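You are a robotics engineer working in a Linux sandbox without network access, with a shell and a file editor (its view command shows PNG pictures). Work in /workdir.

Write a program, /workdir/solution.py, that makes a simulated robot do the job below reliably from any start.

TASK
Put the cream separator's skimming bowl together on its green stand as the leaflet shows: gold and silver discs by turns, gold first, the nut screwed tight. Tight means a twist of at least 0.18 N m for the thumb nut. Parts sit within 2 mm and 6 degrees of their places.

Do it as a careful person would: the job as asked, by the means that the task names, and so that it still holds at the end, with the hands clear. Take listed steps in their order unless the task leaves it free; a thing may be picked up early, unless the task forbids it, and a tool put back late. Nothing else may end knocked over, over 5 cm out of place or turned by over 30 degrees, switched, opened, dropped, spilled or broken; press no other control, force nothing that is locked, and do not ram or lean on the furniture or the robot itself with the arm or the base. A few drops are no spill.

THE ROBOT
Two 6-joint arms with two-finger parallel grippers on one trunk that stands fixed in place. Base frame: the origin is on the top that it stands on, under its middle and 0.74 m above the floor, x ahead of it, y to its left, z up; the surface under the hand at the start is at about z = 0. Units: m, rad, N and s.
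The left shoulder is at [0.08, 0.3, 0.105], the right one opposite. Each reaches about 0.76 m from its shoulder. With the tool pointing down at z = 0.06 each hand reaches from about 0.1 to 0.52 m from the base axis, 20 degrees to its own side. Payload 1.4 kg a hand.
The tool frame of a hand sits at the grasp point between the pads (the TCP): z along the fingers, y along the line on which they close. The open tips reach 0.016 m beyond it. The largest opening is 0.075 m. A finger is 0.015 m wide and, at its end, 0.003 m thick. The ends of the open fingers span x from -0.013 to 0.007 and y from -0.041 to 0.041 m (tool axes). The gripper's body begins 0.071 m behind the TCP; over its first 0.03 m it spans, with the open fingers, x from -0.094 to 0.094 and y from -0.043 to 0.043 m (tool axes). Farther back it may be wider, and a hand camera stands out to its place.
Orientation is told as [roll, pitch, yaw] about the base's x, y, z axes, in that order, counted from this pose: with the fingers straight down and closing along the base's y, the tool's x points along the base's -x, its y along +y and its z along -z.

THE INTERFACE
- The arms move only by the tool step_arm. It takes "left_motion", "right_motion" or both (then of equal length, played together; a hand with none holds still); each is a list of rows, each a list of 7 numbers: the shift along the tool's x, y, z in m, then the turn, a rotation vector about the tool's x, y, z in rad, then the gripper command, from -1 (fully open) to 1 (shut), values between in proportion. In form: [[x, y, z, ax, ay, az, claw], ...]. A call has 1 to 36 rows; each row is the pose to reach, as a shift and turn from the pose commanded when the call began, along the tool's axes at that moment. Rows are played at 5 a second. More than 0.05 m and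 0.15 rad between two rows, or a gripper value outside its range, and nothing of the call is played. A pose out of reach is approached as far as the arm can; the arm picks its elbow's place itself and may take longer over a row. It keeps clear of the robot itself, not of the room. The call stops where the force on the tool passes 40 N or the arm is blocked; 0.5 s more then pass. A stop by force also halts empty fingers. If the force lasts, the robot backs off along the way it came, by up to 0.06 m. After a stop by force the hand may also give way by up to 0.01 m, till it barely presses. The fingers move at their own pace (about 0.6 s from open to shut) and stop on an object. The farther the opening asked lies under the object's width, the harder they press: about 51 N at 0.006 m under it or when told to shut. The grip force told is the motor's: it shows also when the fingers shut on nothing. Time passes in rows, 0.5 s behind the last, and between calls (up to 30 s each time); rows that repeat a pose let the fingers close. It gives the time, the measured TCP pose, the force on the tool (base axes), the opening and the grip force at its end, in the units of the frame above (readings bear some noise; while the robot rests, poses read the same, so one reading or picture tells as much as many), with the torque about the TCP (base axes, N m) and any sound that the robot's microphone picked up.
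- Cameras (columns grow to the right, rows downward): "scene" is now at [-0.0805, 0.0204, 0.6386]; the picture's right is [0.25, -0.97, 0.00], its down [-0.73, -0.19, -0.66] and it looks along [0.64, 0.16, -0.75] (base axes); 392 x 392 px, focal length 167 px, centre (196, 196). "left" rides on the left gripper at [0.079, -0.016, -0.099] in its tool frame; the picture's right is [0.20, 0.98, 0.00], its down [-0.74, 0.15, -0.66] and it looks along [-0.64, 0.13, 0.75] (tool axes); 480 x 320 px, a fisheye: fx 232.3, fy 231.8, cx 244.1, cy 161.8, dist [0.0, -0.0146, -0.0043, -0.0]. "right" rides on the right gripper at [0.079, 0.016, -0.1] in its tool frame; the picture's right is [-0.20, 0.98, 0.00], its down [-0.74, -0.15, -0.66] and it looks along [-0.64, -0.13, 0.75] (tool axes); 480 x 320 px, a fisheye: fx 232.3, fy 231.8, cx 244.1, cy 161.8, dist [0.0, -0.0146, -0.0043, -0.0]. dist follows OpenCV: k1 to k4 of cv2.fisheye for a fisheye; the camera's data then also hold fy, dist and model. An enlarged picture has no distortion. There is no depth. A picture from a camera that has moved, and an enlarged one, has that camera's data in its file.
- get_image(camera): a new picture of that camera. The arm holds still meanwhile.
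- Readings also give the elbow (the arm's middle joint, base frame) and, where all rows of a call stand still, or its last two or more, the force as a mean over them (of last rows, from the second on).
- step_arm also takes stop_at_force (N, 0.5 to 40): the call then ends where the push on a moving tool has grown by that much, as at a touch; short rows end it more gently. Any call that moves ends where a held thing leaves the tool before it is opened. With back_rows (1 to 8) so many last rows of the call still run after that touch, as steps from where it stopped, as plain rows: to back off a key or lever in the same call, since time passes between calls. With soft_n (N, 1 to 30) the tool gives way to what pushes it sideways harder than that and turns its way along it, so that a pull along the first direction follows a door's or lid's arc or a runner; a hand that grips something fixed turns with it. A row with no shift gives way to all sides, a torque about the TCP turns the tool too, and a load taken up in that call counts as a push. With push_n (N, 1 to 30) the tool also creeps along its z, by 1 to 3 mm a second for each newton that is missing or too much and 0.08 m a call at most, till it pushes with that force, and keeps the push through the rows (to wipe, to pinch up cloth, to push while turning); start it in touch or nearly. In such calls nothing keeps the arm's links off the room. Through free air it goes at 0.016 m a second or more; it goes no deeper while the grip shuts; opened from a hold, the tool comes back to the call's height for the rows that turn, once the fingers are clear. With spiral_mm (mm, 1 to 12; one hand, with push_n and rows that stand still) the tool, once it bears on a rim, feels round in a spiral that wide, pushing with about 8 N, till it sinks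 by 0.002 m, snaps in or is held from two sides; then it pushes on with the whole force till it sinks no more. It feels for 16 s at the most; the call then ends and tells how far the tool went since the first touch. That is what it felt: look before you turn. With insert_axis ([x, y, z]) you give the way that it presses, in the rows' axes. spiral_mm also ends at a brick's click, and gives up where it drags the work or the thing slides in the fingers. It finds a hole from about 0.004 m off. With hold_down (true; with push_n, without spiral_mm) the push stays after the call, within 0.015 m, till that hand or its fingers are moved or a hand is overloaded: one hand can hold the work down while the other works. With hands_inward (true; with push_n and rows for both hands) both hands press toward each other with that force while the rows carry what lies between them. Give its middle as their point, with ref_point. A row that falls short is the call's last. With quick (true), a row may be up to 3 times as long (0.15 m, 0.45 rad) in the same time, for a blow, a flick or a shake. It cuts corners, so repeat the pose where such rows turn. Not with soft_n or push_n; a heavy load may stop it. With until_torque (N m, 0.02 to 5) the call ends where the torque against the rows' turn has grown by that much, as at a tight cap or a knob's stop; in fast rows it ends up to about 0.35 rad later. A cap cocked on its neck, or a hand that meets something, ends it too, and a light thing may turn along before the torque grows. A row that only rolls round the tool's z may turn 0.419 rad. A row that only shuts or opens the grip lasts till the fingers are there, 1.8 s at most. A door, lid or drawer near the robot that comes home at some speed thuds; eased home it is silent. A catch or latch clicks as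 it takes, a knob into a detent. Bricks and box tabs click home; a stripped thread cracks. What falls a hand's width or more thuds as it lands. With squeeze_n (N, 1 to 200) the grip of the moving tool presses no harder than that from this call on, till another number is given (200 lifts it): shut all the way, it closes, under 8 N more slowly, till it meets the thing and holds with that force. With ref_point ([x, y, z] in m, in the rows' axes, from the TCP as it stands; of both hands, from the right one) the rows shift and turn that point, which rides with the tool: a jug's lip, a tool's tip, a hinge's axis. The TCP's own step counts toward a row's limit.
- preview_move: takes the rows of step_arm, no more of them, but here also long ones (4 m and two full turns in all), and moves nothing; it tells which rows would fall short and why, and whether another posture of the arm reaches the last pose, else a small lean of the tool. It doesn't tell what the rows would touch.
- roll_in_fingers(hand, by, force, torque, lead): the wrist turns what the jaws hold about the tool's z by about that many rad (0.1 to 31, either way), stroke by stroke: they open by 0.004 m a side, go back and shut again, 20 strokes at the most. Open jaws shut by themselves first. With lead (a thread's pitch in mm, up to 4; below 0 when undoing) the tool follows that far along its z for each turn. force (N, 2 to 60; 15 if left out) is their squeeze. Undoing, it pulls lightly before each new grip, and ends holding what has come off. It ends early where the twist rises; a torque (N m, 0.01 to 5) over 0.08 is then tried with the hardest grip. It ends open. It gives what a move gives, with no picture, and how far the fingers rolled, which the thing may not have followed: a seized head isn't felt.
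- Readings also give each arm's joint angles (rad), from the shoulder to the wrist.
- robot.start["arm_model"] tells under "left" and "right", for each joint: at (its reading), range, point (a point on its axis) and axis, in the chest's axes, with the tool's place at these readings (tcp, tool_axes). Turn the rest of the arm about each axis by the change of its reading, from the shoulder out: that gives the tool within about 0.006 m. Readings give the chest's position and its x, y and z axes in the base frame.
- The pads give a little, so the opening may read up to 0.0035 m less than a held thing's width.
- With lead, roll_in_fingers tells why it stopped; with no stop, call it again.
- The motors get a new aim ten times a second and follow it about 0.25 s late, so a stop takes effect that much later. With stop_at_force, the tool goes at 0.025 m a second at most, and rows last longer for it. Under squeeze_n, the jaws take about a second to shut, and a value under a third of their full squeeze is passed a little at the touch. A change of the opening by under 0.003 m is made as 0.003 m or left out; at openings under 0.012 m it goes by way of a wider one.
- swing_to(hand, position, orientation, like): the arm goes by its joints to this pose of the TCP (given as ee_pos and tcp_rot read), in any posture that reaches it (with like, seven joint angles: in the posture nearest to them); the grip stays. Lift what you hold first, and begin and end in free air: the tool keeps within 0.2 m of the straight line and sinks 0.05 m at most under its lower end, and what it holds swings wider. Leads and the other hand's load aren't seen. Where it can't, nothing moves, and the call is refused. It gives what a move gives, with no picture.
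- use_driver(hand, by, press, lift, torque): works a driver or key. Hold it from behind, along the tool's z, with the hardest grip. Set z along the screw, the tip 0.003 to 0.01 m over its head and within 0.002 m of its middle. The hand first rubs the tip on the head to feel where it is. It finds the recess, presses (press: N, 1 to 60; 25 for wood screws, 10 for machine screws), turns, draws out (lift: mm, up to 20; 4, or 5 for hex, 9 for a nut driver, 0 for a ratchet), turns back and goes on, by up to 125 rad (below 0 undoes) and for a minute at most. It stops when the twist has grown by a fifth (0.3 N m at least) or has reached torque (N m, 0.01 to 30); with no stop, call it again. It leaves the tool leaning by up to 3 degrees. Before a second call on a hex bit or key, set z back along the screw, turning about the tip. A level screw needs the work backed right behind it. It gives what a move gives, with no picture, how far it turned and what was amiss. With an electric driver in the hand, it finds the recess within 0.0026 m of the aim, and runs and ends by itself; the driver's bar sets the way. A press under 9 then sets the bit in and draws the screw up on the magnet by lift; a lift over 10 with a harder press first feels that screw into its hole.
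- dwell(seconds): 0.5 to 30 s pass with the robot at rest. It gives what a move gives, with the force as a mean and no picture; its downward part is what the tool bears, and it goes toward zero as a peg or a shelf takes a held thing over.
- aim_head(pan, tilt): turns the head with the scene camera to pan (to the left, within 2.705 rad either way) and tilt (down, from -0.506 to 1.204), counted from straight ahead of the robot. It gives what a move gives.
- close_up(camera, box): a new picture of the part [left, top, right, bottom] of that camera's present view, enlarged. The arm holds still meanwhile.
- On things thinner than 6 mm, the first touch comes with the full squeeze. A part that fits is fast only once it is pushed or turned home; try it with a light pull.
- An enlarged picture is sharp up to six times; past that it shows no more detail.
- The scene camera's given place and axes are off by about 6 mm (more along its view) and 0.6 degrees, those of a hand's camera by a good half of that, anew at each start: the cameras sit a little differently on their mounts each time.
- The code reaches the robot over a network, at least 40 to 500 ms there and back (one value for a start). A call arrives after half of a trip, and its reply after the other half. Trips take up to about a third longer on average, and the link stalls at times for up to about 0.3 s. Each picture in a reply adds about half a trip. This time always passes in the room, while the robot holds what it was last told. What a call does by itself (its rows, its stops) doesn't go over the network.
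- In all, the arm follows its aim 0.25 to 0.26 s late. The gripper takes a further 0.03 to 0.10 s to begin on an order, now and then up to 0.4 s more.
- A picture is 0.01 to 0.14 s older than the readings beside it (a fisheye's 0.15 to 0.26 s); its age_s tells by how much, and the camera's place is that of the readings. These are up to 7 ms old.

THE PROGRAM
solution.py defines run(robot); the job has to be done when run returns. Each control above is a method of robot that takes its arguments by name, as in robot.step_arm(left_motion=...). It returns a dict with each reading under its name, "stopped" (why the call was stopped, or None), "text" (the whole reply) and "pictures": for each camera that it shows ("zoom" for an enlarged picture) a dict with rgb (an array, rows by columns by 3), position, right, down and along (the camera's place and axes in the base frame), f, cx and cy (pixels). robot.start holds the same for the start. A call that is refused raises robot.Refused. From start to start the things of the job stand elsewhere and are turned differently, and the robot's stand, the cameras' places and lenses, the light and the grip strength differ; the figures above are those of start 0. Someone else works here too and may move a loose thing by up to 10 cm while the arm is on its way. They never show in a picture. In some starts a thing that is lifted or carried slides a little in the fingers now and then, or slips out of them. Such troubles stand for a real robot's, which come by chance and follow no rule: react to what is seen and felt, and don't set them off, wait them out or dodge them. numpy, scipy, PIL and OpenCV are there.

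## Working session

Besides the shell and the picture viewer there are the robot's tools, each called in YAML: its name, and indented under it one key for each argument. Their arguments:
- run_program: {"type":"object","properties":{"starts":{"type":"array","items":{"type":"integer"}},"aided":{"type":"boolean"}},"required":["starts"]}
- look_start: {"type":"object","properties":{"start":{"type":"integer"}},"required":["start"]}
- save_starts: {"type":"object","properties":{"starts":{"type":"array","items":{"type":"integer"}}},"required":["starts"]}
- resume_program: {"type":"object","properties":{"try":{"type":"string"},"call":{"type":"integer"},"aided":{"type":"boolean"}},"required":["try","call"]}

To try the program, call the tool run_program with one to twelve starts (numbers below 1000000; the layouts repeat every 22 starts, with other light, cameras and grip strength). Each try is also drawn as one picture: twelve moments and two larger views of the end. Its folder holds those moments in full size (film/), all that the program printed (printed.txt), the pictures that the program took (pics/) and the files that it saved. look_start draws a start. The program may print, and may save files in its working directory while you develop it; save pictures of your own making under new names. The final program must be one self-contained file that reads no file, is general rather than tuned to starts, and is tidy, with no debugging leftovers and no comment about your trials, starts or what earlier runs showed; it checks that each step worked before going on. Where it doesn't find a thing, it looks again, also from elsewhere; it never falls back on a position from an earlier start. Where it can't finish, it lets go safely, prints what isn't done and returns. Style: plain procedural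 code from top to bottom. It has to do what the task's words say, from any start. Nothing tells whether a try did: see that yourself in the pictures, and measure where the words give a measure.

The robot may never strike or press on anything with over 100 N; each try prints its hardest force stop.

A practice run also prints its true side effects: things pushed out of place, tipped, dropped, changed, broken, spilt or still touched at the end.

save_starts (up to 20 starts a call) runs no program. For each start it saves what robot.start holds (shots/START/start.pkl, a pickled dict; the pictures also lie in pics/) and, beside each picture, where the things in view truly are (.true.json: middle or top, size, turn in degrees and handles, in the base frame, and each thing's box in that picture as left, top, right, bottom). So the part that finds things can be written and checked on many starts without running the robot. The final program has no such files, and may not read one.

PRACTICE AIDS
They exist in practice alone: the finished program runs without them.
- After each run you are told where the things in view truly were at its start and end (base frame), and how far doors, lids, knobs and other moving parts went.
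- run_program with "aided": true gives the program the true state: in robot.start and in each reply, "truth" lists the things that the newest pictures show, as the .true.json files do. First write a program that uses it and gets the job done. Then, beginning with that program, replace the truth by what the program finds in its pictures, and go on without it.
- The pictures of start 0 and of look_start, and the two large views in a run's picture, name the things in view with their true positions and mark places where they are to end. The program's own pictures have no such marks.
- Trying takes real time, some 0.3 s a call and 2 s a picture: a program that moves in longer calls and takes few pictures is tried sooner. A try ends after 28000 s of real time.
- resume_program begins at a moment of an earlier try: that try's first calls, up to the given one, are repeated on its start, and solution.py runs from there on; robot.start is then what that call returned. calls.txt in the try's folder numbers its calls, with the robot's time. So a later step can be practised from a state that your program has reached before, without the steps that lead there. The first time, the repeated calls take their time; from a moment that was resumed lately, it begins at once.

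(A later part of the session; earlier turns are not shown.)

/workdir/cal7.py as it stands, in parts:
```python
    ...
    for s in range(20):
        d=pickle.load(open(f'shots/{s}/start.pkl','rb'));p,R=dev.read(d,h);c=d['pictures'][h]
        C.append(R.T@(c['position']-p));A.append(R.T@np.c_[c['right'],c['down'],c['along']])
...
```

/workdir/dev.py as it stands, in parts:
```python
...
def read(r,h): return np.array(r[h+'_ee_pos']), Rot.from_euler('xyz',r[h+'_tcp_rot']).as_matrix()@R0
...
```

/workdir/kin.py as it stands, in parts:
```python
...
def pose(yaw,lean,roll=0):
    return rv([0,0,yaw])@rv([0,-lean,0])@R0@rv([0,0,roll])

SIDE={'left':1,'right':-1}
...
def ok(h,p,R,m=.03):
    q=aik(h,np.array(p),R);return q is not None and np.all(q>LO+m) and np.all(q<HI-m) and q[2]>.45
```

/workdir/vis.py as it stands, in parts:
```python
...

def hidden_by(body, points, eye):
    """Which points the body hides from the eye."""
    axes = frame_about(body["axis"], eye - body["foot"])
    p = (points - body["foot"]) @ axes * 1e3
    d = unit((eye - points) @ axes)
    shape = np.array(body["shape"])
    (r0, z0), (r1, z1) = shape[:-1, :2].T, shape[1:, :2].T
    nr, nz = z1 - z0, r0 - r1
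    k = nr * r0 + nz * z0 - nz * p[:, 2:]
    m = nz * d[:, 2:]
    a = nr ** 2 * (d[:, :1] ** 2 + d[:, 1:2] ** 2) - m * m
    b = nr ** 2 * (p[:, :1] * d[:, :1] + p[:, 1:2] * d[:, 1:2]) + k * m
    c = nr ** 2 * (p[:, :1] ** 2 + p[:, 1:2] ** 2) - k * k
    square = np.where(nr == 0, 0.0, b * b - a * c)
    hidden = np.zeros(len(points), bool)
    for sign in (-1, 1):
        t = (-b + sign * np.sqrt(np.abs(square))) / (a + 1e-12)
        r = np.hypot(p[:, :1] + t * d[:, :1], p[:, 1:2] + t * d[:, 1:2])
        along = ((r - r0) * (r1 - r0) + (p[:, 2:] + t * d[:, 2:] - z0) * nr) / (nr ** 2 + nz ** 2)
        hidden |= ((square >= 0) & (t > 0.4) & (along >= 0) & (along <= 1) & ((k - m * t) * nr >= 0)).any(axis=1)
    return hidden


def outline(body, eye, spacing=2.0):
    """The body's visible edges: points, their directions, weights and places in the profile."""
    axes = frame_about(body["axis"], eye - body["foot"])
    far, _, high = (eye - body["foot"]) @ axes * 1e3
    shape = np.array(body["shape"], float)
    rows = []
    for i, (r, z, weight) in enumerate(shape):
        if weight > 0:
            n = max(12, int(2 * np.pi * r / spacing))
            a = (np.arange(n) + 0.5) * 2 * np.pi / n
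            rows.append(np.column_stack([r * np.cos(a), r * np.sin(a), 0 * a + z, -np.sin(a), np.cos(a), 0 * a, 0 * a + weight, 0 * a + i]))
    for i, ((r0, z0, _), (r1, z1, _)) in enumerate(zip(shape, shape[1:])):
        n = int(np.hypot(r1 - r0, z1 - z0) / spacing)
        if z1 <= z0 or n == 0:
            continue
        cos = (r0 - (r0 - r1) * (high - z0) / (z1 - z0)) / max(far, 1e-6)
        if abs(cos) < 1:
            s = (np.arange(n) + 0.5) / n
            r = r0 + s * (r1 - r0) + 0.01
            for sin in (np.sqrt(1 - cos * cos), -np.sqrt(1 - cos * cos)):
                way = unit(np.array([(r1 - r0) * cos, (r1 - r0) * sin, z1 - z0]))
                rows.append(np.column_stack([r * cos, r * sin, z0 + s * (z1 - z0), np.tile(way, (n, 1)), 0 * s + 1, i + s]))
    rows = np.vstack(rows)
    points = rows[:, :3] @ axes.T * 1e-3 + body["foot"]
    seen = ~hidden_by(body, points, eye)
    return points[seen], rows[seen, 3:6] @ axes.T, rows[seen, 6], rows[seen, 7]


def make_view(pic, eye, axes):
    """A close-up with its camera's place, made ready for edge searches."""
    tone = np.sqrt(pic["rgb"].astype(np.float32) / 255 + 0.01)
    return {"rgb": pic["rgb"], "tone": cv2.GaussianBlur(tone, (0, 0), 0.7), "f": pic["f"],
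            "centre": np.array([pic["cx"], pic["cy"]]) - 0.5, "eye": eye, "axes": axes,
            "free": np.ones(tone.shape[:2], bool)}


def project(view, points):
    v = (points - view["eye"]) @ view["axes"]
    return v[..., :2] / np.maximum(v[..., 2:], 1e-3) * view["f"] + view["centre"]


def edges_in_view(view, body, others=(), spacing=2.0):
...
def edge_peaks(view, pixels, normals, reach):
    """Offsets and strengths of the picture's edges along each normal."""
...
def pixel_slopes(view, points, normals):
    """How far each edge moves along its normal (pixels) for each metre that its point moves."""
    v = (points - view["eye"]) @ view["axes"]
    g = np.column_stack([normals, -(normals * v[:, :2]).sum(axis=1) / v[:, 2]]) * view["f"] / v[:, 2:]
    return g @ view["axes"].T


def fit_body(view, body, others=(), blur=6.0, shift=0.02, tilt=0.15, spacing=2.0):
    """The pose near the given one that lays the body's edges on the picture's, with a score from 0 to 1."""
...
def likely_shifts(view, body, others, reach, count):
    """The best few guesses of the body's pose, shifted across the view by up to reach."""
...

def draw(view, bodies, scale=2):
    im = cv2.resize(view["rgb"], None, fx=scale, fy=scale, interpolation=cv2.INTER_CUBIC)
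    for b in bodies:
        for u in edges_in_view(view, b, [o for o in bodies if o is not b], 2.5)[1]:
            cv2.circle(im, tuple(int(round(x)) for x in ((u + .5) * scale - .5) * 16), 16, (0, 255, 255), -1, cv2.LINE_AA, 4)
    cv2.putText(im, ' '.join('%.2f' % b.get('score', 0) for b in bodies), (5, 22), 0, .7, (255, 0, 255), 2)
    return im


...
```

View /workdir/tmp/a.png

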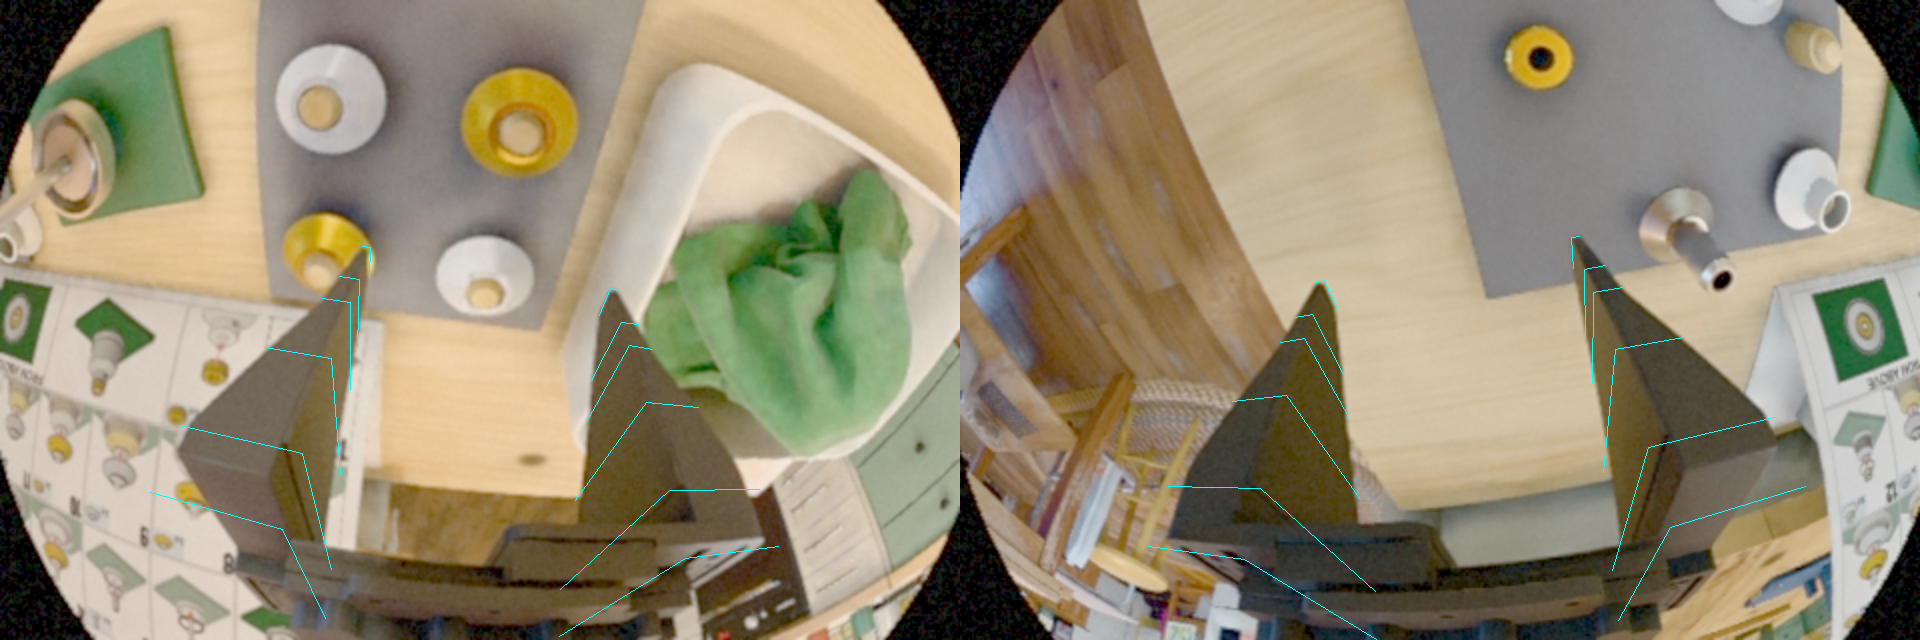

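```bash
cd /workdir && cat > tmp/x.py <<'E'
import json,glob,numpy as np
from collections import Counter
def things(s):
    T={}
    for f in glob.glob(f'shots/{s}/pics/*.true.json'):
        j=json.load(open(f));j=j['things'] if isinstance(j,dict) else j
        for o in j: T[(o['name'],tuple(o['centre']))]=o
    return list(T.values())
C=Counter()
for s in range(20):
    T=things(s);C.update(o['name'] for o in T)
    g=lambda n:[o for o in T if o['name']==n]
    out=f'{s:2d}'
    for bn in('disc board','hood board'):
        b=g(bn)[0];a=np.radians(b['yaw']+90);R=np.array([[np.cos(a),-np.sin(a)],[np.sin(a),np.cos(a)]])
        on=sorted([tuple(int(x) for x in np.round((np.array(o['centre'][:2])-b['centre'][:2])@R*1e3)) for o in T if .0165<o['foot_top_z'][0]<.0185 and np.hypot(*(np.array(o['centre'][:2])-b['centre'][:2]))<.15])
        out+=f" {b['yaw']:.0f} {on}".replace(', ',',')
    print(out)
print(C)
print([o for o in things(2) if 'disc' not in o['name'] and o['name'] not in('bowl stand','rubber ring','distributor','bowl hood','thumb nut','hood board')])
E
python tmp/x.py; grep -h -i -E "leaflet|tub|cloth" runs/006_start2/printed.txt | head -5; python - <<'E'
import pickle
L=pickle.load(open('/workdir/runs/005_start0/log.pkl','rb'))
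print({o['name']:(o['centre'],o['size'],o['yaw']) for e in L for o in (e['truth'] or []) if 'disc' not in o['name']})
E
```

```text
 0 -95 [(0,45),(89,45),(90,-45)] -90 [(-90,-4),(0,86),(90,86)]
 1 -90 [(-91,44),(-1,45),(0,-45),(90,-44)] -92 [(-90,-4),(90,86)]
 2 -90 [(-89,-46),(0,45),(1,-45),(90,45),(91,-45)] -90 [(-90,-4),(0,86)]
 3 -90 [(-90,-45),(0,-45),(0,45),(90,-45)] -90 [(-90,-4),(0,86)]
 4 -96 [(-90,-46),(-90,45),(-1,45),(0,-45),(90,-44),(90,46)] -90 [(-90,-4),(0,86),(90,86)]
 5 -90 [(-90,-45),(-90,45),(0,-45),(0,45),(90,45)] -90 [(-90,-4),(0,86),(90,86)]
 6 -90 [(-90,-45),(-90,45),(0,-45),(0,45),(90,-45),(90,45)] -86 [(-91,-5)]
 7 -86 [(0,-45),(0,45),(90,-45),(90,45)] -89 [(-90,-3),(91,85)]
 8 -85 [(-90,-44),(-1,-45),(0,45),(89,-46),(90,44)] -90 [(-90,-4),(-1,86),(89,86)]
 9 -90 [(-90,-45),(-90,45),(0,-45),(0,45),(90,-45),(90,45)] -90 [(-90,-4),(90,86)]
10 -87 [(-91,46),(-90,-44),(-1,45),(0,-45),(89,45),(90,-45)] -87 [(-89,-4)]
11 -91 [(-91,45),(-90,-45),(-1,45),(0,-45),(89,46),(90,-44)] -90 [(-90,-4),(-90,86),(0,86),(90,86)]
12 -90 [(-90,-46),(0,-45),(0,45),(90,-45)] -90 [(-90,-4),(0,86),(90,86)]
13 -93 [(-90,-46),(-90,44),(0,-45),(0,45),(90,-44)] -90 [(-90,-4),(0,86),(90,86)]
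14 -89 [(-90,-44),(-89,46),(0,-45),(1,45),(90,-46),(91,44)] -94 [(-90,-4),(0,86),(89,85)]
15 -90 [(-90,-45),(-90,45),(0,-45),(0,45),(90,-45)] -88 [(-90,-4)]
16 -91 [(-91,45),(-90,-45),(-1,45),(89,46),(90,-44)] -90 [(-90,-4),(0,86),(90,86)]
17 -90 [(-90,45),(0,-45),(0,45),(90,-45),(90,45)] -90 [(-90,-4),(90,86)]
18 -90 [(-90,-44),(0,-45),(1,45),(91,45)] -90 [(-90,-4),(0,86),(90,86)]
19 -90 [(-90,-45),(-90,45),(0,-45),(0,45),(90,-45),(90,45)] -87 [(-90,-3),(91,85)]
Counter({'studded disc': 80, 'plain disc': 80, 'bowl stand': 20, 'rubber ring': 20, 'distributor': 20, 'dividing disc': 20, 'bowl hood': 20, 'thumb nut': 20, 'disc board': 20, 'hood board': 20})
[]Traceback (most recent call last):
  File "<stdin>", line 3, in <module>
KeyError: 'size'
```

```bash
cd /workdir && cat > tmp/x.py <<'E'
import sys; sys.path.insert(0,'.')
from kin import *
# stroke range about the vertical for nut, per lean
for st in [(.441,.136),(.441,.014),(.357,.014),(.357,.136),(.403,.051)]:
  for h in SIDE:
    out=[]
    for lean in (0,5,10,15,20,30,40,50):
        l=np.radians(lean);good=[]
        for a in range(-180,180,3):
            R=pose(np.radians(a),l);okk=True
            for z in(.107,.122):
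                p=np.array([*st,z])-R@[.002,0,.016]
                okk&=ok(h,p,R,.06)
            if okk: good.append(a)
        runs=np.split(np.array(good),np.nonzero(np.diff(good)>3)[0]+1) if good else []
        out.append(f"{lean}:"+','.join(f'{r[0]}..{r[-1]}' for r in runs))
    print(st,h,' '.join(out))
E
python tmp/x.py; python - <<'E'
import json,glob
print([tuple(o['centre'][:2]) for s in range(20) for o in (lambda j:j['things'] if isinstance(j,dict) else j)(json.load(open(f'/workdir/shots/{s}/pics/000_scene.true.json'))) if o['name']=='bowl stand'])
E
```

```text
(0.441, 0.136) left 0: 5: 10:-78..33 15:-93..48 20:-99..51 30:-102..54 40:-102..54 50:-99..54
(0.441, 0.136) right 0: 5: 10: 15: 20: 30: 40:18..78 50:0..99
(0.441, 0.014) left 0: 5: 10: 15: 20:-81..9 30:-99..27 40:-105..33 50:-108..36
(0.441, 0.014) right 0: 5: 10: 15: 20:15..63 30:-18..96 40:-27..105 50:-30..108
(0.357, 0.014) left 0: 5: 10:-102..15 15:-117..27 20:-120..33 30:-123..33 40:-123..33 50:-120..33
(0.357, 0.014) right 0: 5: 10:36..60 15:-15..108 20:-21..114 30:-27..120 40:-30..123 50:-30..123
(0.357, 0.136) left 0:-150..90 5:-147..90 10:-138..78 15:-126..69 20:-123..63 30:-117..57 40:-111..54 50:-108..51
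(0.357, 0.136) right 0: 5: 10: 15: 20: 30:18..93 40:0..111 50:-9..120
(0.403, 0.051) left 0: 5: 10:-75..3 15:-102..30 20:-108..36 30:-111..39 40:-114..42 50:-111..39
(0.403, 0.051) right 0: 5: 10: 15: 20:15..75 30:-12..105 40:-21..111 50:-24..117
[(0.441, 0.136), (0.37, 0.042), (0.403, 0.051), (0.42, 0.065), (0.357, 0.035), (0.385, 0.03), (0.415, 0.027), (0.422, 0.079), (0.381, 0.042), (0.434, 0.023), (0.413, 0.052), (0.407, 0.027), (0.392, 0.014), (0.413, 0.029), (0.426, 0.028), (0.38, 0.044), (0.415, 0.071), (0.437, 0.076), (0.407, 0.045), (0.399, 0.026)]
```

```bash
cd /workdir && mkdir -p src && cat > src/a_head.py <<'E'
"""Puts the cream separator's skimming bowl together on its stand.

Every part is a body of revolution. Its profile is laid on the edges in the pictures: in the head's to learn what
lies where, in a hand's to bring the fingers to a part and the part onto the spindle.
"""
import cv2
import numpy as np
from scipy.optimize import least_squares
from scipy.spatial import ConvexHull
from scipy.spatial.transform import Rotation

UP = np.array([0.0, 0.0, 1.0])

# Profiles from the foot upward: radius and height in mm, and how clearly that circle shows as an edge.
PROFILES = {
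    "disc": [(0, 0, 0), (27, 0, 1), (27, 2, 1), (15, 14, .5), (13.5, 14, .5), (13.5, 15.6, .7), (11, 15.6, 1),
             (11, 5, 0), (0, 5, 0)],
    "divider": [(0, 0, 0), (27, 0, 1), (27, 2, 1), (15, 14, .5), (13.5, 14, .5), (13.5, 30, 1), (11, 30, 1),
                (11, 5, 0), (0, 5, 0)],
    "distributor": [(0, 0, 0), (24.5, 0, .5), (24.5, 1.5, 1), (13.2, 13.2, .7), (13.2, 14.8, .7), (10.5, 14.8, .7),
                    (10.5, 53.9, 1), (8.4, 57.9, 1), (6.4, 57.9, 1), (6.4, 5, 0), (0, 5, 0)],
    "hood": [(0, 0, 0), (31.5, 0, 1), (31.5, 38, 1), (17.5, 52, 1), (17.5, 66, 1), (16.5, 67, 1), (6.5, 67, 1),
             (6.5, 40, 0), (0, 40, 0)],
    "nut": [(0, 0, 0), (13.2, 0, .3), (14.7, 1.5, .5), (14.7, 12.4, .5), (13.2, 14, 1), (6.15, 14, 1), (6.15, 1, 0),
            (0, 1, 0)],
    "ring": [(28.1, 0, 1), (31.2, 0, 1), (32, .8, 1), (32, 4.2, 1), (31.2, 5, .5), (28.1, 5, .5), (27.3, 4.2, 1),
             (27.3, .8, 1), (28.1, 0, 0)],
    "peg": [(0, 0, 0), (13, 0, 1), (13, 22, 1), (9.8, 22, .5), (9.8, 26, .3), (6.5, 30, 1), (0, 30, 0)],
    "stand": [(0, 27, 0), (36, 27, 1), (36, 40.1, 1), (33.2, 40.1, 1), (32.25, 32.4, .5), (26.45, 32.4, .5),
              (24.45, 37.1, 1), (6, 37.1, 1), (6, 107, .3), (6, 118, 0), (4.75, 121, 1), (0, 121, 0)],
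}
SPINDLE_TOP = 0.121
BOARD_TOP = 0.008

# The arms: which side each stands on, the wrist in the tool's frame, and the joints' ranges.
SIDE = {"left": 1, "right": -1}
WRIST = np.array([-0.044, 0, -0.1663])
LOWEST = np.array([-2.5, -1.536, 0.4, -1.536, -1.536, -2.059])
HIGHEST = np.array([2.5, 2.059, 3.054, 1.536, 1.536, 2.059])
FINGERS_DOWN = np.diag([-1.0, 1.0, -1.0])
WIDEST = 0.075

# A finger in the tool's frame (mm): the outline of its tip as x, thickness, z, and its sections as z, x from, x to,
# thickness. The corner is the point of the tip that is lowest when the tool leans outward.
FINGERTIP = np.array([(-19.46, 0, 0), (-5.95, 0, 15.28), (-4.79, 0, 16), (5, 0, 16), (6.07, 1.87, 15.67),
                      (5.9, 2.82, 14.99), (5.7, 7.37, -10)])
FINGER = np.array([(16, -5, 6, 2.8), (8, -13, 6, 4.2), (0, -19.5, 6, 5.6), (-10, -28, 6, 8), (-20, -37, 6, 12),
                   (-30, -46, 6, 16), (-44, -58, 6, 22), (-58, -70, 6, 27)])
CORNER = np.array([0.0055, 0.0, 0.016])
E
cat > src/b_geom.py <<'E'


# ---------------------------------------------------------------- geometry

def unit(v):
    return v / np.linalg.norm(v, axis=-1, keepdims=True)


def turn(rotvec):
    return Rotation.from_rotvec(rotvec).as_matrix()


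def turn_about(index, angle):
    """A turn about the x, y or z axis."""
    axes = np.eye(3)
    i, j = (index + 1) % 3, (index + 2) % 3
    axes[i, i] = axes[j, j] = np.cos(angle)
    axes[j, i], axes[i, j] = np.sin(angle), -np.sin(angle)
    return axes


def frame_about(axis, toward):
    """Axes whose z is axis and whose x points as nearly as possible along toward."""
    y = unit(np.cross(axis, toward))
    return np.column_stack([np.cross(y, axis), y, axis])


def make_pose(place, axes):
    pose = np.eye(4)
    pose[:3, :3], pose[:3, 3] = axes, place
    return pose


def shifted(pose, shift):
    return make_pose(pose[:3, 3] + shift, pose[:3, :3])


def step_between(start, end):
    """The shift and the turn from one pose to another, along the first one's axes."""
    step = np.linalg.inv(start) @ end
    return np.r_[step[:3, 3], Rotation.from_matrix(step[:3, :3]).as_rotvec()]


def carried(pose, points):
    return points @ pose[:3, :3].T + pose[:3, 3]


def make_body(kind, foot, axis=UP):
    return {"kind": kind, "shape": PROFILES[kind], "foot": np.array(foot, float), "axis": axis}


def moved(pose, body):
    return dict(body, foot=carried(pose, body["foot"]), axis=pose[:3, :3] @ body["axis"])


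def tilt_of(body):
    return np.arccos(min(1.0, body["axis"][2]))


def surface_points(body, count=12):
    """Points on the circles of the body's profile."""
    angles = np.arange(count) * 2 * np.pi / count
    points = [(r * np.cos(a), r * np.sin(a), z) for r, z, weight in body["shape"] if weight > 0 for a in angles]
    return np.array(points) * 1e-3 @ frame_about(body["axis"], [1, 0.01, 0]).T + body["foot"]


# ---------------------------------------------------------------- the arms

def joints_for(hand, pose):
    """The six joint angles that put the tool at this pose; not numbers where it is too far away."""
    wrist = carried(pose, WRIST) - [0.06, 0.3 * SIDE[hand], 0.105]
    base = np.arctan2(wrist[1], wrist[0])
    axes = turn_about(2, -base) @ pose[:3, :3]
    pitch = np.arctan2(axes[0, 2], axes[2, 2]) % (2 * np.pi)
    far, high = np.hypot(wrist[0], wrist[1]) - 0.074 * np.sin(pitch) - 0.02, wrist[2] - 0.074 * np.cos(pitch)
    cos = (far ** 2 + high ** 2 - 0.264 ** 2 - 0.2522 ** 2) / (2 * 0.264 * 0.2522)
    bend = np.arccos(cos) if abs(cos) <= 1 else np.nan
    shoulder = np.arctan2(far, high) - np.arctan2(0.2522 * np.sin(bend), 0.264 + 0.2522 * cos)
    return np.array([base, shoulder, bend + 0.24, pitch - shoulder - bend - 0.24, -np.arcsin(axes[1, 2]),
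                     np.arctan2(axes[1, 0], axes[1, 1])])


def pose_at(hand, joints):
    base, shoulder, elbow, wrist, side, roll = joints
    angles = np.array([shoulder, shoulder + elbow - 0.24, shoulder + elbow + wrist])
    far, high = 0.02 + np.sin(angles) @ [0.264, 0.2522, 0.074], np.cos(angles) @ [0.264, 0.2522, 0.074]
    axes = turn_about(2, base) @ turn_about(1, angles[2]) @ turn_about(0, side) @ turn_about(2, roll)
    return make_pose([0.06 + far * np.cos(base), 0.3 * SIDE[hand] + far * np.sin(base), 0.105 + high] - axes @ WRIST, axes)


def tool_axes(yaw, lean):
    """The fingers leaning away from the camera's side, and closing along a level line."""
    return turn_about(2, yaw) @ turn_about(1, -lean) @ FINGERS_DOWN


def motor_joints(arm, pose):
    return joints_for(arm["hand"], pose) - arm["offsets"]


def tool_pose(arm):
    """Where the tool is: the motors' reading, corrected by what the hand's camera has shown of their error."""
    return pose_at(arm["hand"], arm["joints"] + arm["offsets"])


def joint_room(arm, pose):
    """How far the joints stay from their ends at this pose; below zero where it is out of reach."""
    joints = motor_joints(arm, pose)
    return np.nan_to_num(np.minimum(joints - LOWEST, HIGHEST - joints), nan=-1.0).min()


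def read_pose(reply, hand):
    return make_pose(reply[hand + "_ee_pos"], Rotation.from_euler("xyz", reply[hand + "_tcp_rot"]).as_matrix() @ FINGERS_DOWN)


def camera_pose(picture):
    return make_pose(picture["position"], np.column_stack([picture["right"], picture["down"], picture["along"]]))


def make_arm(robot, hand):
    pose, picture = read_pose(robot.start, hand), robot.start["pictures"][hand]
    mount = np.linalg.inv(pose) @ camera_pose(picture)
    return {"hand": hand, "joints": joints_for(hand, pose), "aim": pose, "offsets": np.zeros(6), "sightings": [],
            "given_mount": mount, "mount": mount, "lens": (picture["f"], np.array([picture["cx"], picture["cy"]])),
            "opening": WIDEST, "width": robot.start[hand + "_gripper_width"], "force": 0.0}


def take_readings(arm, reply):
    hand = arm["hand"]
    arm["joints"] = joints_for(hand, read_pose(reply, hand))
    arm["width"], arm["force"] = reply[hand + "_gripper_width"], reply[hand + "_gripper_force"]
    if reply["stopped"] or np.linalg.norm(step_between(arm["aim"], read_pose(reply, hand))[:3]) > 0.02:
        arm["aim"] = read_pose(reply, hand)


def rows_through(arm, goals, stride):
    """Rows that take the joints through the goals, and the pose that the last one aims at."""
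    hand, claw = arm["hand"], 1 - 2 * arm["opening"] / WIDEST
    poses, start = [arm["aim"]], joints_for(hand, arm["aim"])
    for goal in goals:
        for count in range(1, 60):
            leg = [poses[-1]] + [pose_at(hand, start + (goal - start) * (k + 1) / count) for k in range(count)]
            steps = np.array([step_between(a, b) for a, b in zip(leg, leg[1:])])
            if np.linalg.norm(steps[:, :3], axis=1).max() < stride and np.linalg.norm(steps[:, 3:], axis=1).max() < 0.14:
                break
        poses, start = poses + leg[1:], goal
    return poses[1:], claw


def move_joints(robot, arm, goals, stride=0.045, **options):
    """Moves the motors through these joint angles; tells whether the move ran to its end."""
    poses, claw = rows_through(arm, goals, stride)
    for first in range(0, len(poses), 36):
        rows = [[*step_between(arm["aim"], pose), claw] for pose in poses[first:first + 36]]
        reply = robot.step_arm(**{arm["hand"] + "_motion": rows}, **options)
        arm["aim"] = poses[first + len(rows) - 1]
        take_readings(arm, reply)
        if reply["stopped"]:
            return False
    return True


def move(robot, arm, poses, stride=0.045, **options):
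    return move_joints(robot, arm, [motor_joints(arm, pose) for pose in poses], stride, **options)


def nudge(robot, arm, poses, stride=0.045, **options):
    """A fine move, which allows for how far the joints now rest from their aim."""
    lag = joints_for(arm["hand"], arm["aim"]) - arm["joints"]
    return move_joints(robot, arm, [motor_joints(arm, pose) + lag for pose in poses], stride, **options)


def set_fingers(robot, arm, opening, **options):
    arm["opening"] = opening
    move_joints(robot, arm, [joints_for(arm["hand"], arm["aim"])], **options)


def upright_line(start, end):
    """Poses up or down from one to the other, close enough together for the tool to go straight."""
    count = int(abs(end[2, 3] - start[2, 3]) / 0.02) + 1
    return [shifted(end, UP * (start[2, 3] - end[2, 3]) * (1 - (k + 1) / count)) for k in range(count)]
E
python - <<'E'
s=open('/workdir/vis.py').read()
a=s.index('def hidden_by');b=s.index('def draw')
s=s[a:b].rstrip()+'\n'
s=s.replace('''def make_view(pic, eye, axes):''','''def make_view(pic, camera):''').replace('"eye": eye, "axes": axes,','"eye": camera[:3, 3], "axes": camera[:3, :3],')
open('/workdir/src/c_vis.py','w').write('\n\n# ---------------------------------------------------------------- laying a profile on a picture\n\n'+s)
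E
cat > src/d_look.py <<'E'


# ---------------------------------------------------------------- looking with a hand's camera

def finger_points(width):
    """For each finger and each of its sections, the section's corners in the tool's frame."""
    return np.array([[[(x, side * (width * 500 + out), z) for x in (x0, x1) for out in (0, thick)]
                      for z, x0, x1, thick in FINGER] for side in (-1, 1)]) * 1e-3


def close_up(robot, arm, points, margin):
    """An enlarged picture from the hand's camera that takes in these points."""
    camera, (f, centre) = tool_pose(arm) @ arm["mount"], arm["lens"]
    rays = unit((points - camera[:3, 3]) @ camera[:3, :3])
    pixels = unit(rays[:, :2]) * np.arccos(rays[:, 2:]) * f + centre
    low = np.clip(pixels.min(axis=0) - margin, 0, [440, 280])
    high = np.clip(pixels.max(axis=0) + margin, low + 40, [480, 320])
    picture = robot.close_up(camera=arm["hand"], box=[int(n) for n in (*low, *high)])["pictures"]["zoom"]
    arm["joints"] = joints_for(arm["hand"], camera_pose(picture) @ np.linalg.inv(arm["given_mount"]))
    return picture


def look(robot, arm, bodies, margin=12):
    """A view of these bodies, with the fingers masked out."""
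    picture = close_up(robot, arm, np.vstack([surface_points(body) for body in bodies]), margin)
    tool = tool_pose(arm)
    view = make_view(picture, tool @ arm["mount"])
    free = np.ones(view["free"].shape, np.uint8)
    for sections in project(view, carried(tool, finger_points(arm["width"]))):
        for pair in zip(sections, sections[1:]):
            hull = cv2.convexHull(np.clip(np.vstack(pair), -5000, 5000).astype(np.int32))
            cv2.fillConvexPoly(free, hull, 0)
    view["free"] = cv2.erode(free, np.ones((7, 7), np.uint8)) > 0
    return view


def find_fingertips(robot, arm):
    """Corrects the camera's place on the hand by where it sees the open fingertips; tells whether it saw them."""
    points, ways = [], []
    for side in (-1, 1):
        tip = FINGERTIP * [1e-3, side * 1e-3, 1e-3] + [0, side * WIDEST / 2, 0]
        for a, b in zip(tip, tip[1:]):
            count = max(2, int(np.linalg.norm(b - a) / 0.0008))
            points += [a + (b - a) * (k + 0.5) / count for k in range(count)]
            ways += [unit(b - a)] * count
    points, ways = np.array(points), np.array(ways)
    view = make_view(close_up(robot, arm, carried(tool_pose(arm), points), 18), arm["given_mount"])
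    fits = []
    for shift in [np.array([x, y, 0]) for x in np.arange(-2, 3) * 0.004 for y in np.arange(-2, 3) * 0.004]:
        for sigma in (8, 5, 2.5, 1.2, 1.2):
            pixels = project(view, points + shift)
            normals = unit(project(view, points + shift + 1e-4 * ways) - pixels)[:, ::-1] * [1, -1]
            offsets, strengths = edge_peaks(view, pixels, normals, int(2.5 * sigma) + 2)
            slopes = pixel_slopes(view, points + shift, normals)
            match = strengths * np.exp(-0.5 * (offsets / sigma) ** 2)
            share = match / (match.sum(axis=1, keepdims=True) + 0.15) / (8 * sigma ** 2)
            info = slopes.T @ (slopes * share.sum(axis=1, keepdims=True)) + np.eye(3) / 0.005 ** 2
            shift = shift + np.linalg.solve(info, slopes.T @ (share * offsets).sum(axis=1) - shift / 0.005 ** 2)
        fits.append((match.max(axis=1).mean(), shift))
    score, shift = max(fits, key=lambda fit: fit[0])
    if score > 0.65:
        arm["mount"] = shifted(arm["given_mount"], -shift)
    return score > 0.65


def refine_body(view, body, others=(), shift=0.02, tilt=0.15):
    """Fits again from a little higher and lower, as two edges close together are easily mistaken for each other."""
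    fits = [fit_body(view, dict(body, foot=body["foot"] + body["axis"] * rise), others, 2.5, shift, tilt)
            for rise in (-0.001, 0, 0.001)]
    return max(fits, key=lambda fit: fit["score"])


def find_body(view, body, others=(), reach=0.01, tilts=(0.0,), tilt=0.15):
    """The best fit of the body within reach of where it is thought to be."""
    fits = []
    for depth in np.linspace(-1, 1, 3 if reach > 0.012 else 1) * 0.012 * (reach > 0.012):
        for lean in [turn([t * np.cos(a), t * np.sin(a), 0]) for t in tilts for a in np.arange(4 if t else 1) * np.pi / 2]:
            guess = dict(body, foot=body["foot"] + unit(body["foot"] - view["eye"]) * depth, axis=lean @ body["axis"])
            fits += [fit_body(view, start, others, 8.0, tilt=tilt) for start in likely_shifts(view, guess, others, reach, 2)]
    return refine_body(view, max(fits, key=lambda fit: fit["score"], default=body), others, tilt=tilt)


def learn_offsets(arm, body, known):
    """Corrects the joints' readings by a sighting of a thing that stands still, and gives the thing's new pose.

    known holds the thing's place as the head saw it, and its height if it stands upright on something."""
    hand, seen = arm["hand"], moved(np.linalg.inv(tool_pose(arm)), body)
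    arm["sightings"].append((arm["joints"], seen, known))

    def misfit(offsets):
        errors, places = [offsets / 0.03], {}
        for joints, sighting, thing in arm["sightings"][-30:]:
            world = moved(pose_at(hand, joints + offsets), sighting)
            places.setdefault(thing[:2], []).append(world["foot"][:2])
            if thing[2] is not None:
                errors += [world["axis"][:2] / 0.012, [(world["foot"][2] - thing[2]) / 0.001]]
        for place, found in places.items():
            errors += [(found - np.mean(found, axis=0)).ravel() / 0.001, (np.mean(found, axis=0) - place) / 0.008]
        return np.concatenate(errors)

    arm["offsets"] = least_squares(misfit, arm["offsets"], loss="soft_l1", f_scale=2.0, x_scale=0.03, max_nfev=6).x
    return moved(tool_pose(arm), seen)
E
cat > build.py <<'E'
import glob
open('/workdir/core.py','w').write(''.join(open(f).read() for f in sorted(glob.glob('/workdir/src/[a-z]_*.py'))))
E
python build.py && python -c "import core"
```

```text
(no output)
```

```bash
cd /workdir && python - <<'E'
s=open('src/c_vis.py').read()
s=s.replace('''        n = int(np.hypot(r1 - r0, z1 - z0) / spacing)
        if z1 <= z0 or n == 0:
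            continue
''','''        if not z1 > z0:
            continue
        n = int(np.hypot(r1 - r0, z1 - z0) / spacing)
''').replace("        if abs(cos) < 1:","        if abs(cos) < 1 and n > 0:")
open('src/c_vis.py','w').write(s)
E
cat > src/f_plan.py <<'E'


# ---------------------------------------------------------------- planning grips

# For each kind of part: its width where it is gripped, the opening to come down with, the top of the gripped band, the
# heights that the fingertips may take (the deepest first), and the squeeze.
GRIPS = {
    "ring": {"width": 0.064, "opening": 0.075, "band": 0.004, "tips": (-0.001, 0.0), "squeeze": 2},
    "distributor": {"width": 0.021, "opening": 0.042, "band": 0.05, "tips": (0.018, 0.03), "squeeze": 25},
    "disc": {"width": 0.054, "opening": 0.065, "band": 0.0015, "tips": (-0.005, -0.003, -0.0015, 0.0), "squeeze": 20},
    "divider": {"width": 0.027, "opening": 0.045, "band": 0.028, "tips": (0.016,), "squeeze": 20},
    "hood": {"width": 0.063, "opening": 0.075, "band": 0.036, "tips": (0.01, 0.02), "squeeze": 30},
    "nut": {"width": 0.0294, "opening": 0.045, "band": 0.012, "tips": (0.003,), "squeeze": 20},
}
LEANS = np.radians([10, 15, 20, 25, 30, 35, 40, 45, 50])
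OVER_SPINDLE = SPINDLE_TOP + 0.008


def hand_points(opening, width):
    """Points on the fingers, open and closed, on the gripper's body and on its camera, in the tool's frame."""
    fingers = finger_points(opening)
    points = [fingers.reshape(-1, 3), (fingers[:, :, :2] + fingers[:, :, 2:]).reshape(-1, 3) / 2,
              finger_points(width)[:, :2].reshape(-1, 3)]
    points.append([(x, y, z) for x in (-0.09, -0.04, 0.012) for y in (-0.045, 0, 0.045) for z in (-0.071, -0.13)])
    points.append([(x, y, z) for x in (0.06, 0.08, 0.098) for y in (-0.033, -0.011, 0.011, 0.033) for z in (-0.085, -0.12)])
    return np.vstack(points)


def solid(points):
    """The planes that bound these points."""
    return np.unique(ConvexHull(points).equations.round(5), axis=0)


def block_points(block):
    """The corners of a block that stands on the table."""
    corners = np.array([(x, y, z) for x in (-0.5, 0.5) for y in (-0.5, 0.5) for z in (-1, 1)]) * block["size"]
    return corners @ turn_about(2, block["yaw"]).T + [*block["middle"], 0]


def ground_solid(block):
    """A surface that the fingertips may touch but not enter: touching it counts as being well clear."""
    planes = solid(block_points(block))
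    top = planes[:, 2] > 0.5
    planes[top] = 3 * planes[top] + [0, 0, 0, 0.004]
    return planes[planes[:, 2] > -0.5]


def obstacles_near(scene, place, part=None):
    """What the hand has to keep clear of around this place."""
    near = [thing for thing in scene["parts"] + scene["pegs"]
            if thing is not part and np.linalg.norm(thing["foot"][:2] - place[:2]) < 0.19]
    solids = [np.array([[0, 0, 3, 0.004]])] + [ground_solid(block) for block in scene["blocks"]]
    solids += [solid(surface_points(thing)) for thing in near] + scene["walls"]
    if np.linalg.norm(scene["stand"]["foot"][:2] - place[:2]) > 0.02:
        solids.append(solid(surface_points(scene["stand"])))
    return solids


def clearance(solids, points):
    """How far the points of each pose stay from the nearest solid."""
    return np.min([(points @ planes[:, :3].T + planes[:, 3]).max(axis=-1).min(axis=-1) for planes in solids], axis=0)


def grip_pose(part, grip):
    """The tool's pose for a grip: its yaw about the part's axis, its lean, and the fingertips' height on the part."""
    yaw, lean, tips = grip
    depth = GRIPS[part["kind"]]["band"] - tips
    ahead = min(0.004, depth * (1 / np.tan(lean) - np.tan(lean)) / 2)
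    frame = frame_about(part["axis"], [np.cos(yaw), np.sin(yaw), 0])
    axes = frame @ tool_axes(0, lean)
    return make_pose(part["foot"] + frame @ [-ahead, 0, tips] - axes @ CORNER, axes)


def placing_pose(held, stand, yaw, height):
    """The tool's pose that has the held part in line with the spindle, with its foot at this height."""
    forward = -np.cross([0, 1, 0], held["axis"])
    axes = frame_about(stand["axis"], [np.cos(yaw), np.sin(yaw), 0]) @ frame_about(held["axis"], -forward).T
    return make_pose(stand["foot"] + stand["axis"] * height - axes @ held["foot"], axes)


def plan_placing(arm, scene, held, lowest):
    """The best yaw to put a held part on with, and how good it is; below zero where there is none."""
    stand, grip = scene["stand"], GRIPS[held["kind"]]
    outward = np.arctan2(stand["foot"][1] - 0.3 * SIDE[arm["hand"]], stand["foot"][0] - 0.06)
    yaws = outward + np.radians(np.arange(-45, 46, 15))
    room = [min(joint_room(arm, placing_pose(held, stand, yaw, height)) for height in (OVER_SPINDLE, lowest)) for yaw in yaws]
    points = hand_points(grip["opening"], grip["width"])
    clear = clearance(obstacles_near(scene, stand["foot"], held.get("source")),
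                      np.array([carried(placing_pose(held, stand, yaw, lowest), points) for yaw in yaws]))
    merit = np.minimum(np.minimum((np.array(room) - 0.03) / 0.1, (clear - 0.003) / 0.008), 1) - 0.05 * np.abs(yaws - outward)
    return yaws[merit.argmax()], merit.max()


def plan_grip(arm, scene, part, lowest, last=None):
    """The best grip of this hand that also serves to put the part on, and how good it is."""
    rules = GRIPS[part["kind"]]
    outward = np.arctan2(part["foot"][1] - 0.3 * SIDE[arm["hand"]], part["foot"][0] - 0.06)
    grips, merits, poses = [], [], []
    for lean in LEANS:
        held = moved(np.linalg.inv(grip_pose(part, (outward, lean, rules["tips"][0]))), dict(part, source=part))
        placing = plan_placing(arm, scene, held, lowest)[1]
        for yaw in outward + np.radians(np.arange(-100, 101, 10)) if placing > 0 else ():
            pose = grip_pose(part, (yaw, lean, rules["tips"][0]))
            room = min(joint_room(arm, pose), joint_room(arm, shifted(pose, 0.05 * UP)))
            change = abs(yaw - outward) if last is None else abs(yaw - last[0]) + abs(lean - last[1])
            for rank, tips in enumerate(rules["tips"] if room > 0.04 else ()):
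                grips.append((yaw, lean, tips))
                poses.append(grip_pose(part, grips[-1]))
                merits.append(placing + min(room / 0.15, 1) - lean - 0.15 * change - 0.2 * rank)
    if not grips:
        return None, -np.inf
    points = hand_points(rules["opening"], rules["width"])
    clear = clearance(obstacles_near(scene, part["foot"], part), np.array([carried(pose, points) for pose in poses]))
    merits = merits + np.minimum(clear - 0.004, 0) / 0.002
    return grips[merits.argmax()], merits.max()
E
cat > devtools.py <<'E'
import json,glob,pickle,time
import numpy as np, cv2
import core
from core import *
KIND={'plain disc':'disc','studded disc':'disc','dividing disc':'divider','distributor':'distributor','bowl hood':'hood','thumb nut':'nut','rubber ring':'ring','bowl stand':'stand'}
def truth_of(s):
    T={}
    for f in glob.glob(f'/workdir/shots/{s}/pics/*.true.json'):
        j=json.load(open(f));j=j['things'] if isinstance(j,dict) else j
        for o in j: T[(o['name'],tuple(o['centre']))]=o
    return list(T.values())
PEGS={'disc board':[(x,y) for x in(-.09,0,.09) for y in(-.045,.045)],'hood board':[(x,.086) for x in(-.09,0,.09)]}
def scene_from_truth(T):
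    S=dict(parts=[],pegs=[],blocks=[],walls=[])
    for o in T:
        if o['name'] in PEGS:
            a=np.radians(o['yaw']+90);R=turn_about(2,a);c=np.array([*o['centre'][:2],BOARD_TOP])
            S['blocks'].append(dict(middle=c[:2],yaw=a,size=np.array([o['size'][1],o['size'][0],BOARD_TOP])))
            S['pegs']+=[make_body('peg',c+R@[*p,0]) for p in PEGS[o['name']]]
            if o['name']=='hood board':
                for y in(-.016,.008): S['blocks'].append(dict(middle=(c+R@[-.09,y,0])[:2],yaw=a,size=np.array([.085,.006,.017])))
    boards=[b for b in S['blocks'] if b['size'][0]>.2]
    for o in T:
        if o['name']=='bowl stand':
            S['stand']=make_body('stand',[*o['centre'][:2],0]);S['blocks'].append(dict(middle=np.array(o['centre'][:2]),yaw=np.radians(o['yaw']),size=np.array([.15,.11,.01])))
        elif o['name'] in KIND:
            k=KIND[o['name']];H=max(p[1] for p in PROFILES[k])*1e-3;c=np.array(o['centre']);ax=UP
            if o['tilt']>2:
                best=None
                for b in boards:
                    R=turn_about(2,b['yaw'])[:2,:2];l=(c[:2]-b['middle'])@R;e=np.abs(l)-b['size'][:2]/2
                    d=np.sign(l)*(np.maximum(e,0) if (e>0).all() else (e==e.max()))
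                    if best is None or abs(e.max())<best[0]: best=abs(e.max()),unit(R@d)
                t=np.radians(o['tilt']);ax=np.array([*(best[1]*np.sin(t)),np.cos(t)])
            b=make_body(k,c-ax*H/2,ax);b['colour']={'plain disc':'silver','studded disc':'gold'}.get(o['name']);b['name']=o['name']
            low=b['foot'][2]-PROFILES[k][1][0]*1e-3*np.sin(tilt_of(b));lv=np.array([0,.008,.017 if k=='ring' else .018])
            b['foot'][2]+=lv[np.abs(lv-low).argmin()]-low
            S['parts'].append(b)
    return S
def draw(view,bodies,scale=2):
    im=cv2.resize(view["rgb"],None,fx=scale,fy=scale,interpolation=cv2.INTER_CUBIC)
    for b in bodies:
        for u in edges_in_view(view,b,[o for o in bodies if o is not b],2.5)[1]:
            cv2.circle(im,tuple(int(round(x)) for x in ((u+.5)*scale-.5)*16),16,(0,255,255),-1,cv2.LINE_AA,4)
    cv2.putText(im,' '.join('%.2f'%b.get('score',0) for b in bodies),(5,30),0,1.1,(255,0,255),3)
    return im
def montage(ims,cols,path,size=None):
    size=size or max(i.shape[0] for i in ims)
    ims=[cv2.resize(i,(size,size),interpolation=cv2.INTER_AREA) for i in ims]
    ims+=[ims[0]*0]*(-len(ims)%cols)
    cv2.imwrite(path,np.vstack([np.hstack(ims[k:k+cols]) for k in range(0,len(ims),cols)])[...,::-1])
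E
cat > tmp/x.py <<'E'
import sys; sys.path.insert(0,'.')
from devtools import *
import types
for s in range(20):
    d=pickle.load(open(f'shots/{s}/start.pkl','rb'));rb=types.SimpleNamespace(start=d)
    arms=[make_arm(rb,h) for h in SIDE];S=scene_from_truth(truth_of(s));out=[];t=time.time()
    for p in S['parts']:
        low={'nut':.104,'divider':.062}.get(p['kind'],.045)
        r=[plan_grip(a,S,p,low) for a in arms];i=int(np.argmax([x[1] for x in r]));g,m=r[i]
        out.append(f"{p['kind'][:3]}{'' if tilt_of(p)<.02 else '/'}:{'LR'[i]}"+(f"{np.degrees(g[1]):.0f},{g[2]*1e3:.0f},{m:.1f}" if g else 'none'))
    print(s,' '.join(sorted(out)),round(time.time()-t,1))
E
python build.py && python tmp/x.py
```

```text
0 dis/:L10,-3,1.4 dis/:L15,-3,1.3 dis:L10,-5,1.8 dis:L10,-5,1.8 dis:L10,-5,1.8 dis:L10,-5,1.8 dis:L10,0,0.9 dis:L10,0,1.1 dis:L25,18,1.6 div:L25,16,1.3 hoo:R40,10,1.3 nut:L25,3,1.6 rin:L15,-1,1.7 4.7
1 dis/:L10,-3,1.6 dis/:L15,-3,1.5 dis/:L20,-3,1.4 dis/:R20,-3,1.4 dis:L10,-5,1.8 dis:L10,-5,1.8 dis:L10,-5,1.8 dis:L10,-5,1.8 dis:R20,18,1.7 div:R20,16,1.4 hoo:R20,10,1.7 nut:R20,3,1.7 rin:R20,-1,1.7 5.5
2 dis/:R20,-3,1.4 dis:L15,-5,1.7 dis:L15,-5,1.7 dis:L15,-5,1.7 dis:L15,-5,1.7 dis:L15,-5,1.7 dis:L15,0,0.9 dis:R20,-5,1.7 dis:R25,18,1.6 div/:L20,16,1.6 hoo:R25,10,1.6 nut:R25,3,1.6 rin:R20,-1,1.7 5.1
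3 dis/:L15,-3,1.4 dis:L15,-5,1.7 dis:L15,-5,1.7 dis:L15,-5,1.7 dis:L15,-5,1.7 dis:L15,0,0.9 dis:L15,0,0.9 dis:L15,18,1.7 dis:L25,-5,1.6 div:R30,16,1.5 hoo/:R30,10,1.5 nut:R25,3,1.6 rin:R25,-1,1.6 4.5
4 dis/:L10,-3,1.4 dis:L10,-5,1.8 dis:L10,-5,1.8 dis:L10,-5,1.8 dis:L10,-5,1.8 dis:L10,-5,1.8 dis:L10,-5,1.8 dis:R15,-5,1.7 dis:R20,18,1.7 div:R20,16,1.4 hoo:R20,10,1.7 nut:R15,3,1.7 rin:R15,-1,1.7 5.0
5 dis/:L15,-3,1.4 dis:L15,-5,1.7 dis:L15,-5,1.7 dis:L15,-5,1.7 dis:L15,-5,1.7 dis:L15,-5,1.7 dis:L15,0,0.9 dis:R20,-5,1.7 dis:R20,18,1.7 div:R20,16,1.4 hoo:R20,10,1.7 nut:R20,3,1.7 rin:R20,-1,1.7 5.3
6 dis/:R20,-5,1.5 dis:L15,-5,1.7 dis:L15,-5,1.7 dis:L15,-5,1.7 dis:L15,-5,1.7 dis:L15,-5,1.7 dis:L15,-5,1.7 dis:L15,0,0.9 dis:R25,18,1.6 div:R25,16,1.6 hoo:R25,10,1.6 nut:R20,3,1.7 rin:R20,-1,1.7 4.4
7 dis/:L15,-2,1.2 dis/:L15,-3,1.4 dis/:L15,-5,1.6 dis:L15,-5,1.7 dis:L15,-5,1.7 dis:L15,-5,1.7 dis:L15,-5,1.7 dis:L15,0,0.9 dis:R30,18,1.5 div:L30,16,1.1 hoo:R30,10,1.5 nut:R30,3,1.4 rin:L20,-1,1.6 4.6
8 dis/:L10,-3,1.4 dis/:L10,0,1.1 dis:L10,-5,1.8 dis:L10,-5,1.8 dis:L10,-5,1.8 dis:L10,-5,1.8 dis:L10,-5,1.8 dis:L20,-5,1.7 dis:R20,18,1.7 div:R20,16,1.5 hoo:R20,10,1.7 nut:R20,3,1.7 rin:R20,-1,1.7 5.1
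9 dis:L20,-5,1.7 dis:L20,-5,1.7 dis:L20,-5,1.7 dis:L20,-5,1.7 dis:L20,-5,1.7 dis:L20,-5,1.7 dis:L20,0,0.8 dis:L20,18,1.7 dis:R20,0,0.8 div:R25,16,1.3 hoo:R25,10,1.6 nut:R25,3,1.6 rin:R25,-1,1.6 4.5
10 dis/:R25,-3,1.2 dis:L15,-5,1.7 dis:L15,-5,1.7 dis:L15,-5,1.7 dis:L15,-5,1.7 dis:L15,-5,1.7 dis:L15,-5,1.7 dis:L15,0,0.9 dis:R25,18,1.6 div:R25,16,1.6 hoo:R25,10,1.6 nut:R25,3,1.6 rin:R25,-1,1.6 4.8
11 dis:L15,-5,1.7 dis:L15,-5,1.7 dis:L15,-5,1.7 dis:L15,-5,1.7 dis:L15,-5,1.7 dis:L15,-5,1.7 dis:L15,-5,1.7 dis:R20,-5,1.7 dis:R25,18,1.6 div:R25,16,1.3 hoo:R20,10,1.7 nut:R20,3,1.7 rin:R20,-1,1.7 4.4
12 dis/:L25,0,0.9 dis:L15,-5,1.7 dis:L15,-5,1.7 dis:L15,-5,1.7 dis:L15,-5,1.7 dis:L15,0,0.9 dis:L15,0,0.9 dis:R15,-5,1.7 dis:R20,18,1.7 div:R20,16,1.4 hoo:R20,10,1.7 nut:R20,3,1.7 rin:R20,-1,1.7 4.5
13 dis/:R20,-5,1.5 dis:L15,-5,1.7 dis:L15,-5,1.7 dis:L15,-5,1.7 dis:L15,-5,1.7 dis:L15,-5,1.7 dis:L15,0,0.9 dis:R20,-5,1.7 dis:R25,18,1.6 div:R25,16,1.3 hoo/:R25,10,1.6 nut:R20,3,1.7 rin:R20,-1,1.7 4.7
14 dis/:R20,-3,1.3 dis:L15,-5,1.7 dis:L15,-5,1.7 dis:L15,-5,1.7 dis:L15,-5,1.7 dis:L15,-5,1.7 dis:L15,-5,1.7 dis:L20,-5,1.7 dis:R25,18,1.6 div:R25,16,1.4 hoo:R25,10,1.6 nut:R25,3,1.6 rin:R20,-1,1.6 4.4
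15 dis/:L10,-3,1.4 dis/:L20,-5,1.7 dis:L10,-5,1.8 dis:L10,-5,1.8 dis:L10,-5,1.8 dis:L10,-5,1.8 dis:L10,-5,1.8 dis:L10,0,1.0 dis:R20,18,1.7 div:R20,16,1.7 hoo/:R20,10,1.7 nut:R20,3,1.7 rin:R20,-1,1.7 5.1
16 dis/:L15,-2,1.2 dis:L15,-5,1.7 dis:L15,-5,1.7 dis:L15,-5,1.7 dis:L15,-5,1.7 dis:L15,-5,1.7 dis:L15,-5,1.7 dis:L15,0,0.9 dis:L30,18,1.5 div:R30,16,1.3 hoo:R30,10,1.5 nut:R25,3,1.6 rin:L20,-1,1.6 5.1
17 dis/:L15,-2,1.3 dis:L15,-5,1.7 dis:L15,-5,1.7 dis:L15,-5,1.7 dis:L15,-5,1.7 dis:L15,-5,1.7 dis:L15,0,0.9 dis:L15,0,0.9 dis:L35,18,1.4 div:L30,16,1.2 hoo:R30,10,1.5 nut:R30,3,1.5 rin:L20,-1,1.6 5.1
18 dis/:L15,-2,1.2 dis:L15,-5,1.7 dis:L15,-5,1.7 dis:L15,-5,1.7 dis:L15,-5,1.7 dis:L15,0,0.9 dis:L15,0,0.9 dis:R20,-5,1.7 dis:R25,18,1.6 div:R25,16,1.3 hoo:R25,10,1.6 nut:R25,3,1.6 rin:R20,-1,1.7 5.4
19 dis/:R20,-3,1.4 dis/:R30,-2,1.0 dis:L15,-5,1.7 dis:L15,-5,1.7 dis:L15,-5,1.7 dis:L15,-5,1.7 dis:L15,-5,1.7 dis:L15,-5,1.7 dis:R20,18,1.7 div:R20,16,1.2 hoo/:R20,10,1.7 nut:R20,3,1.5 rin:R20,-1,1.7 4.8
```

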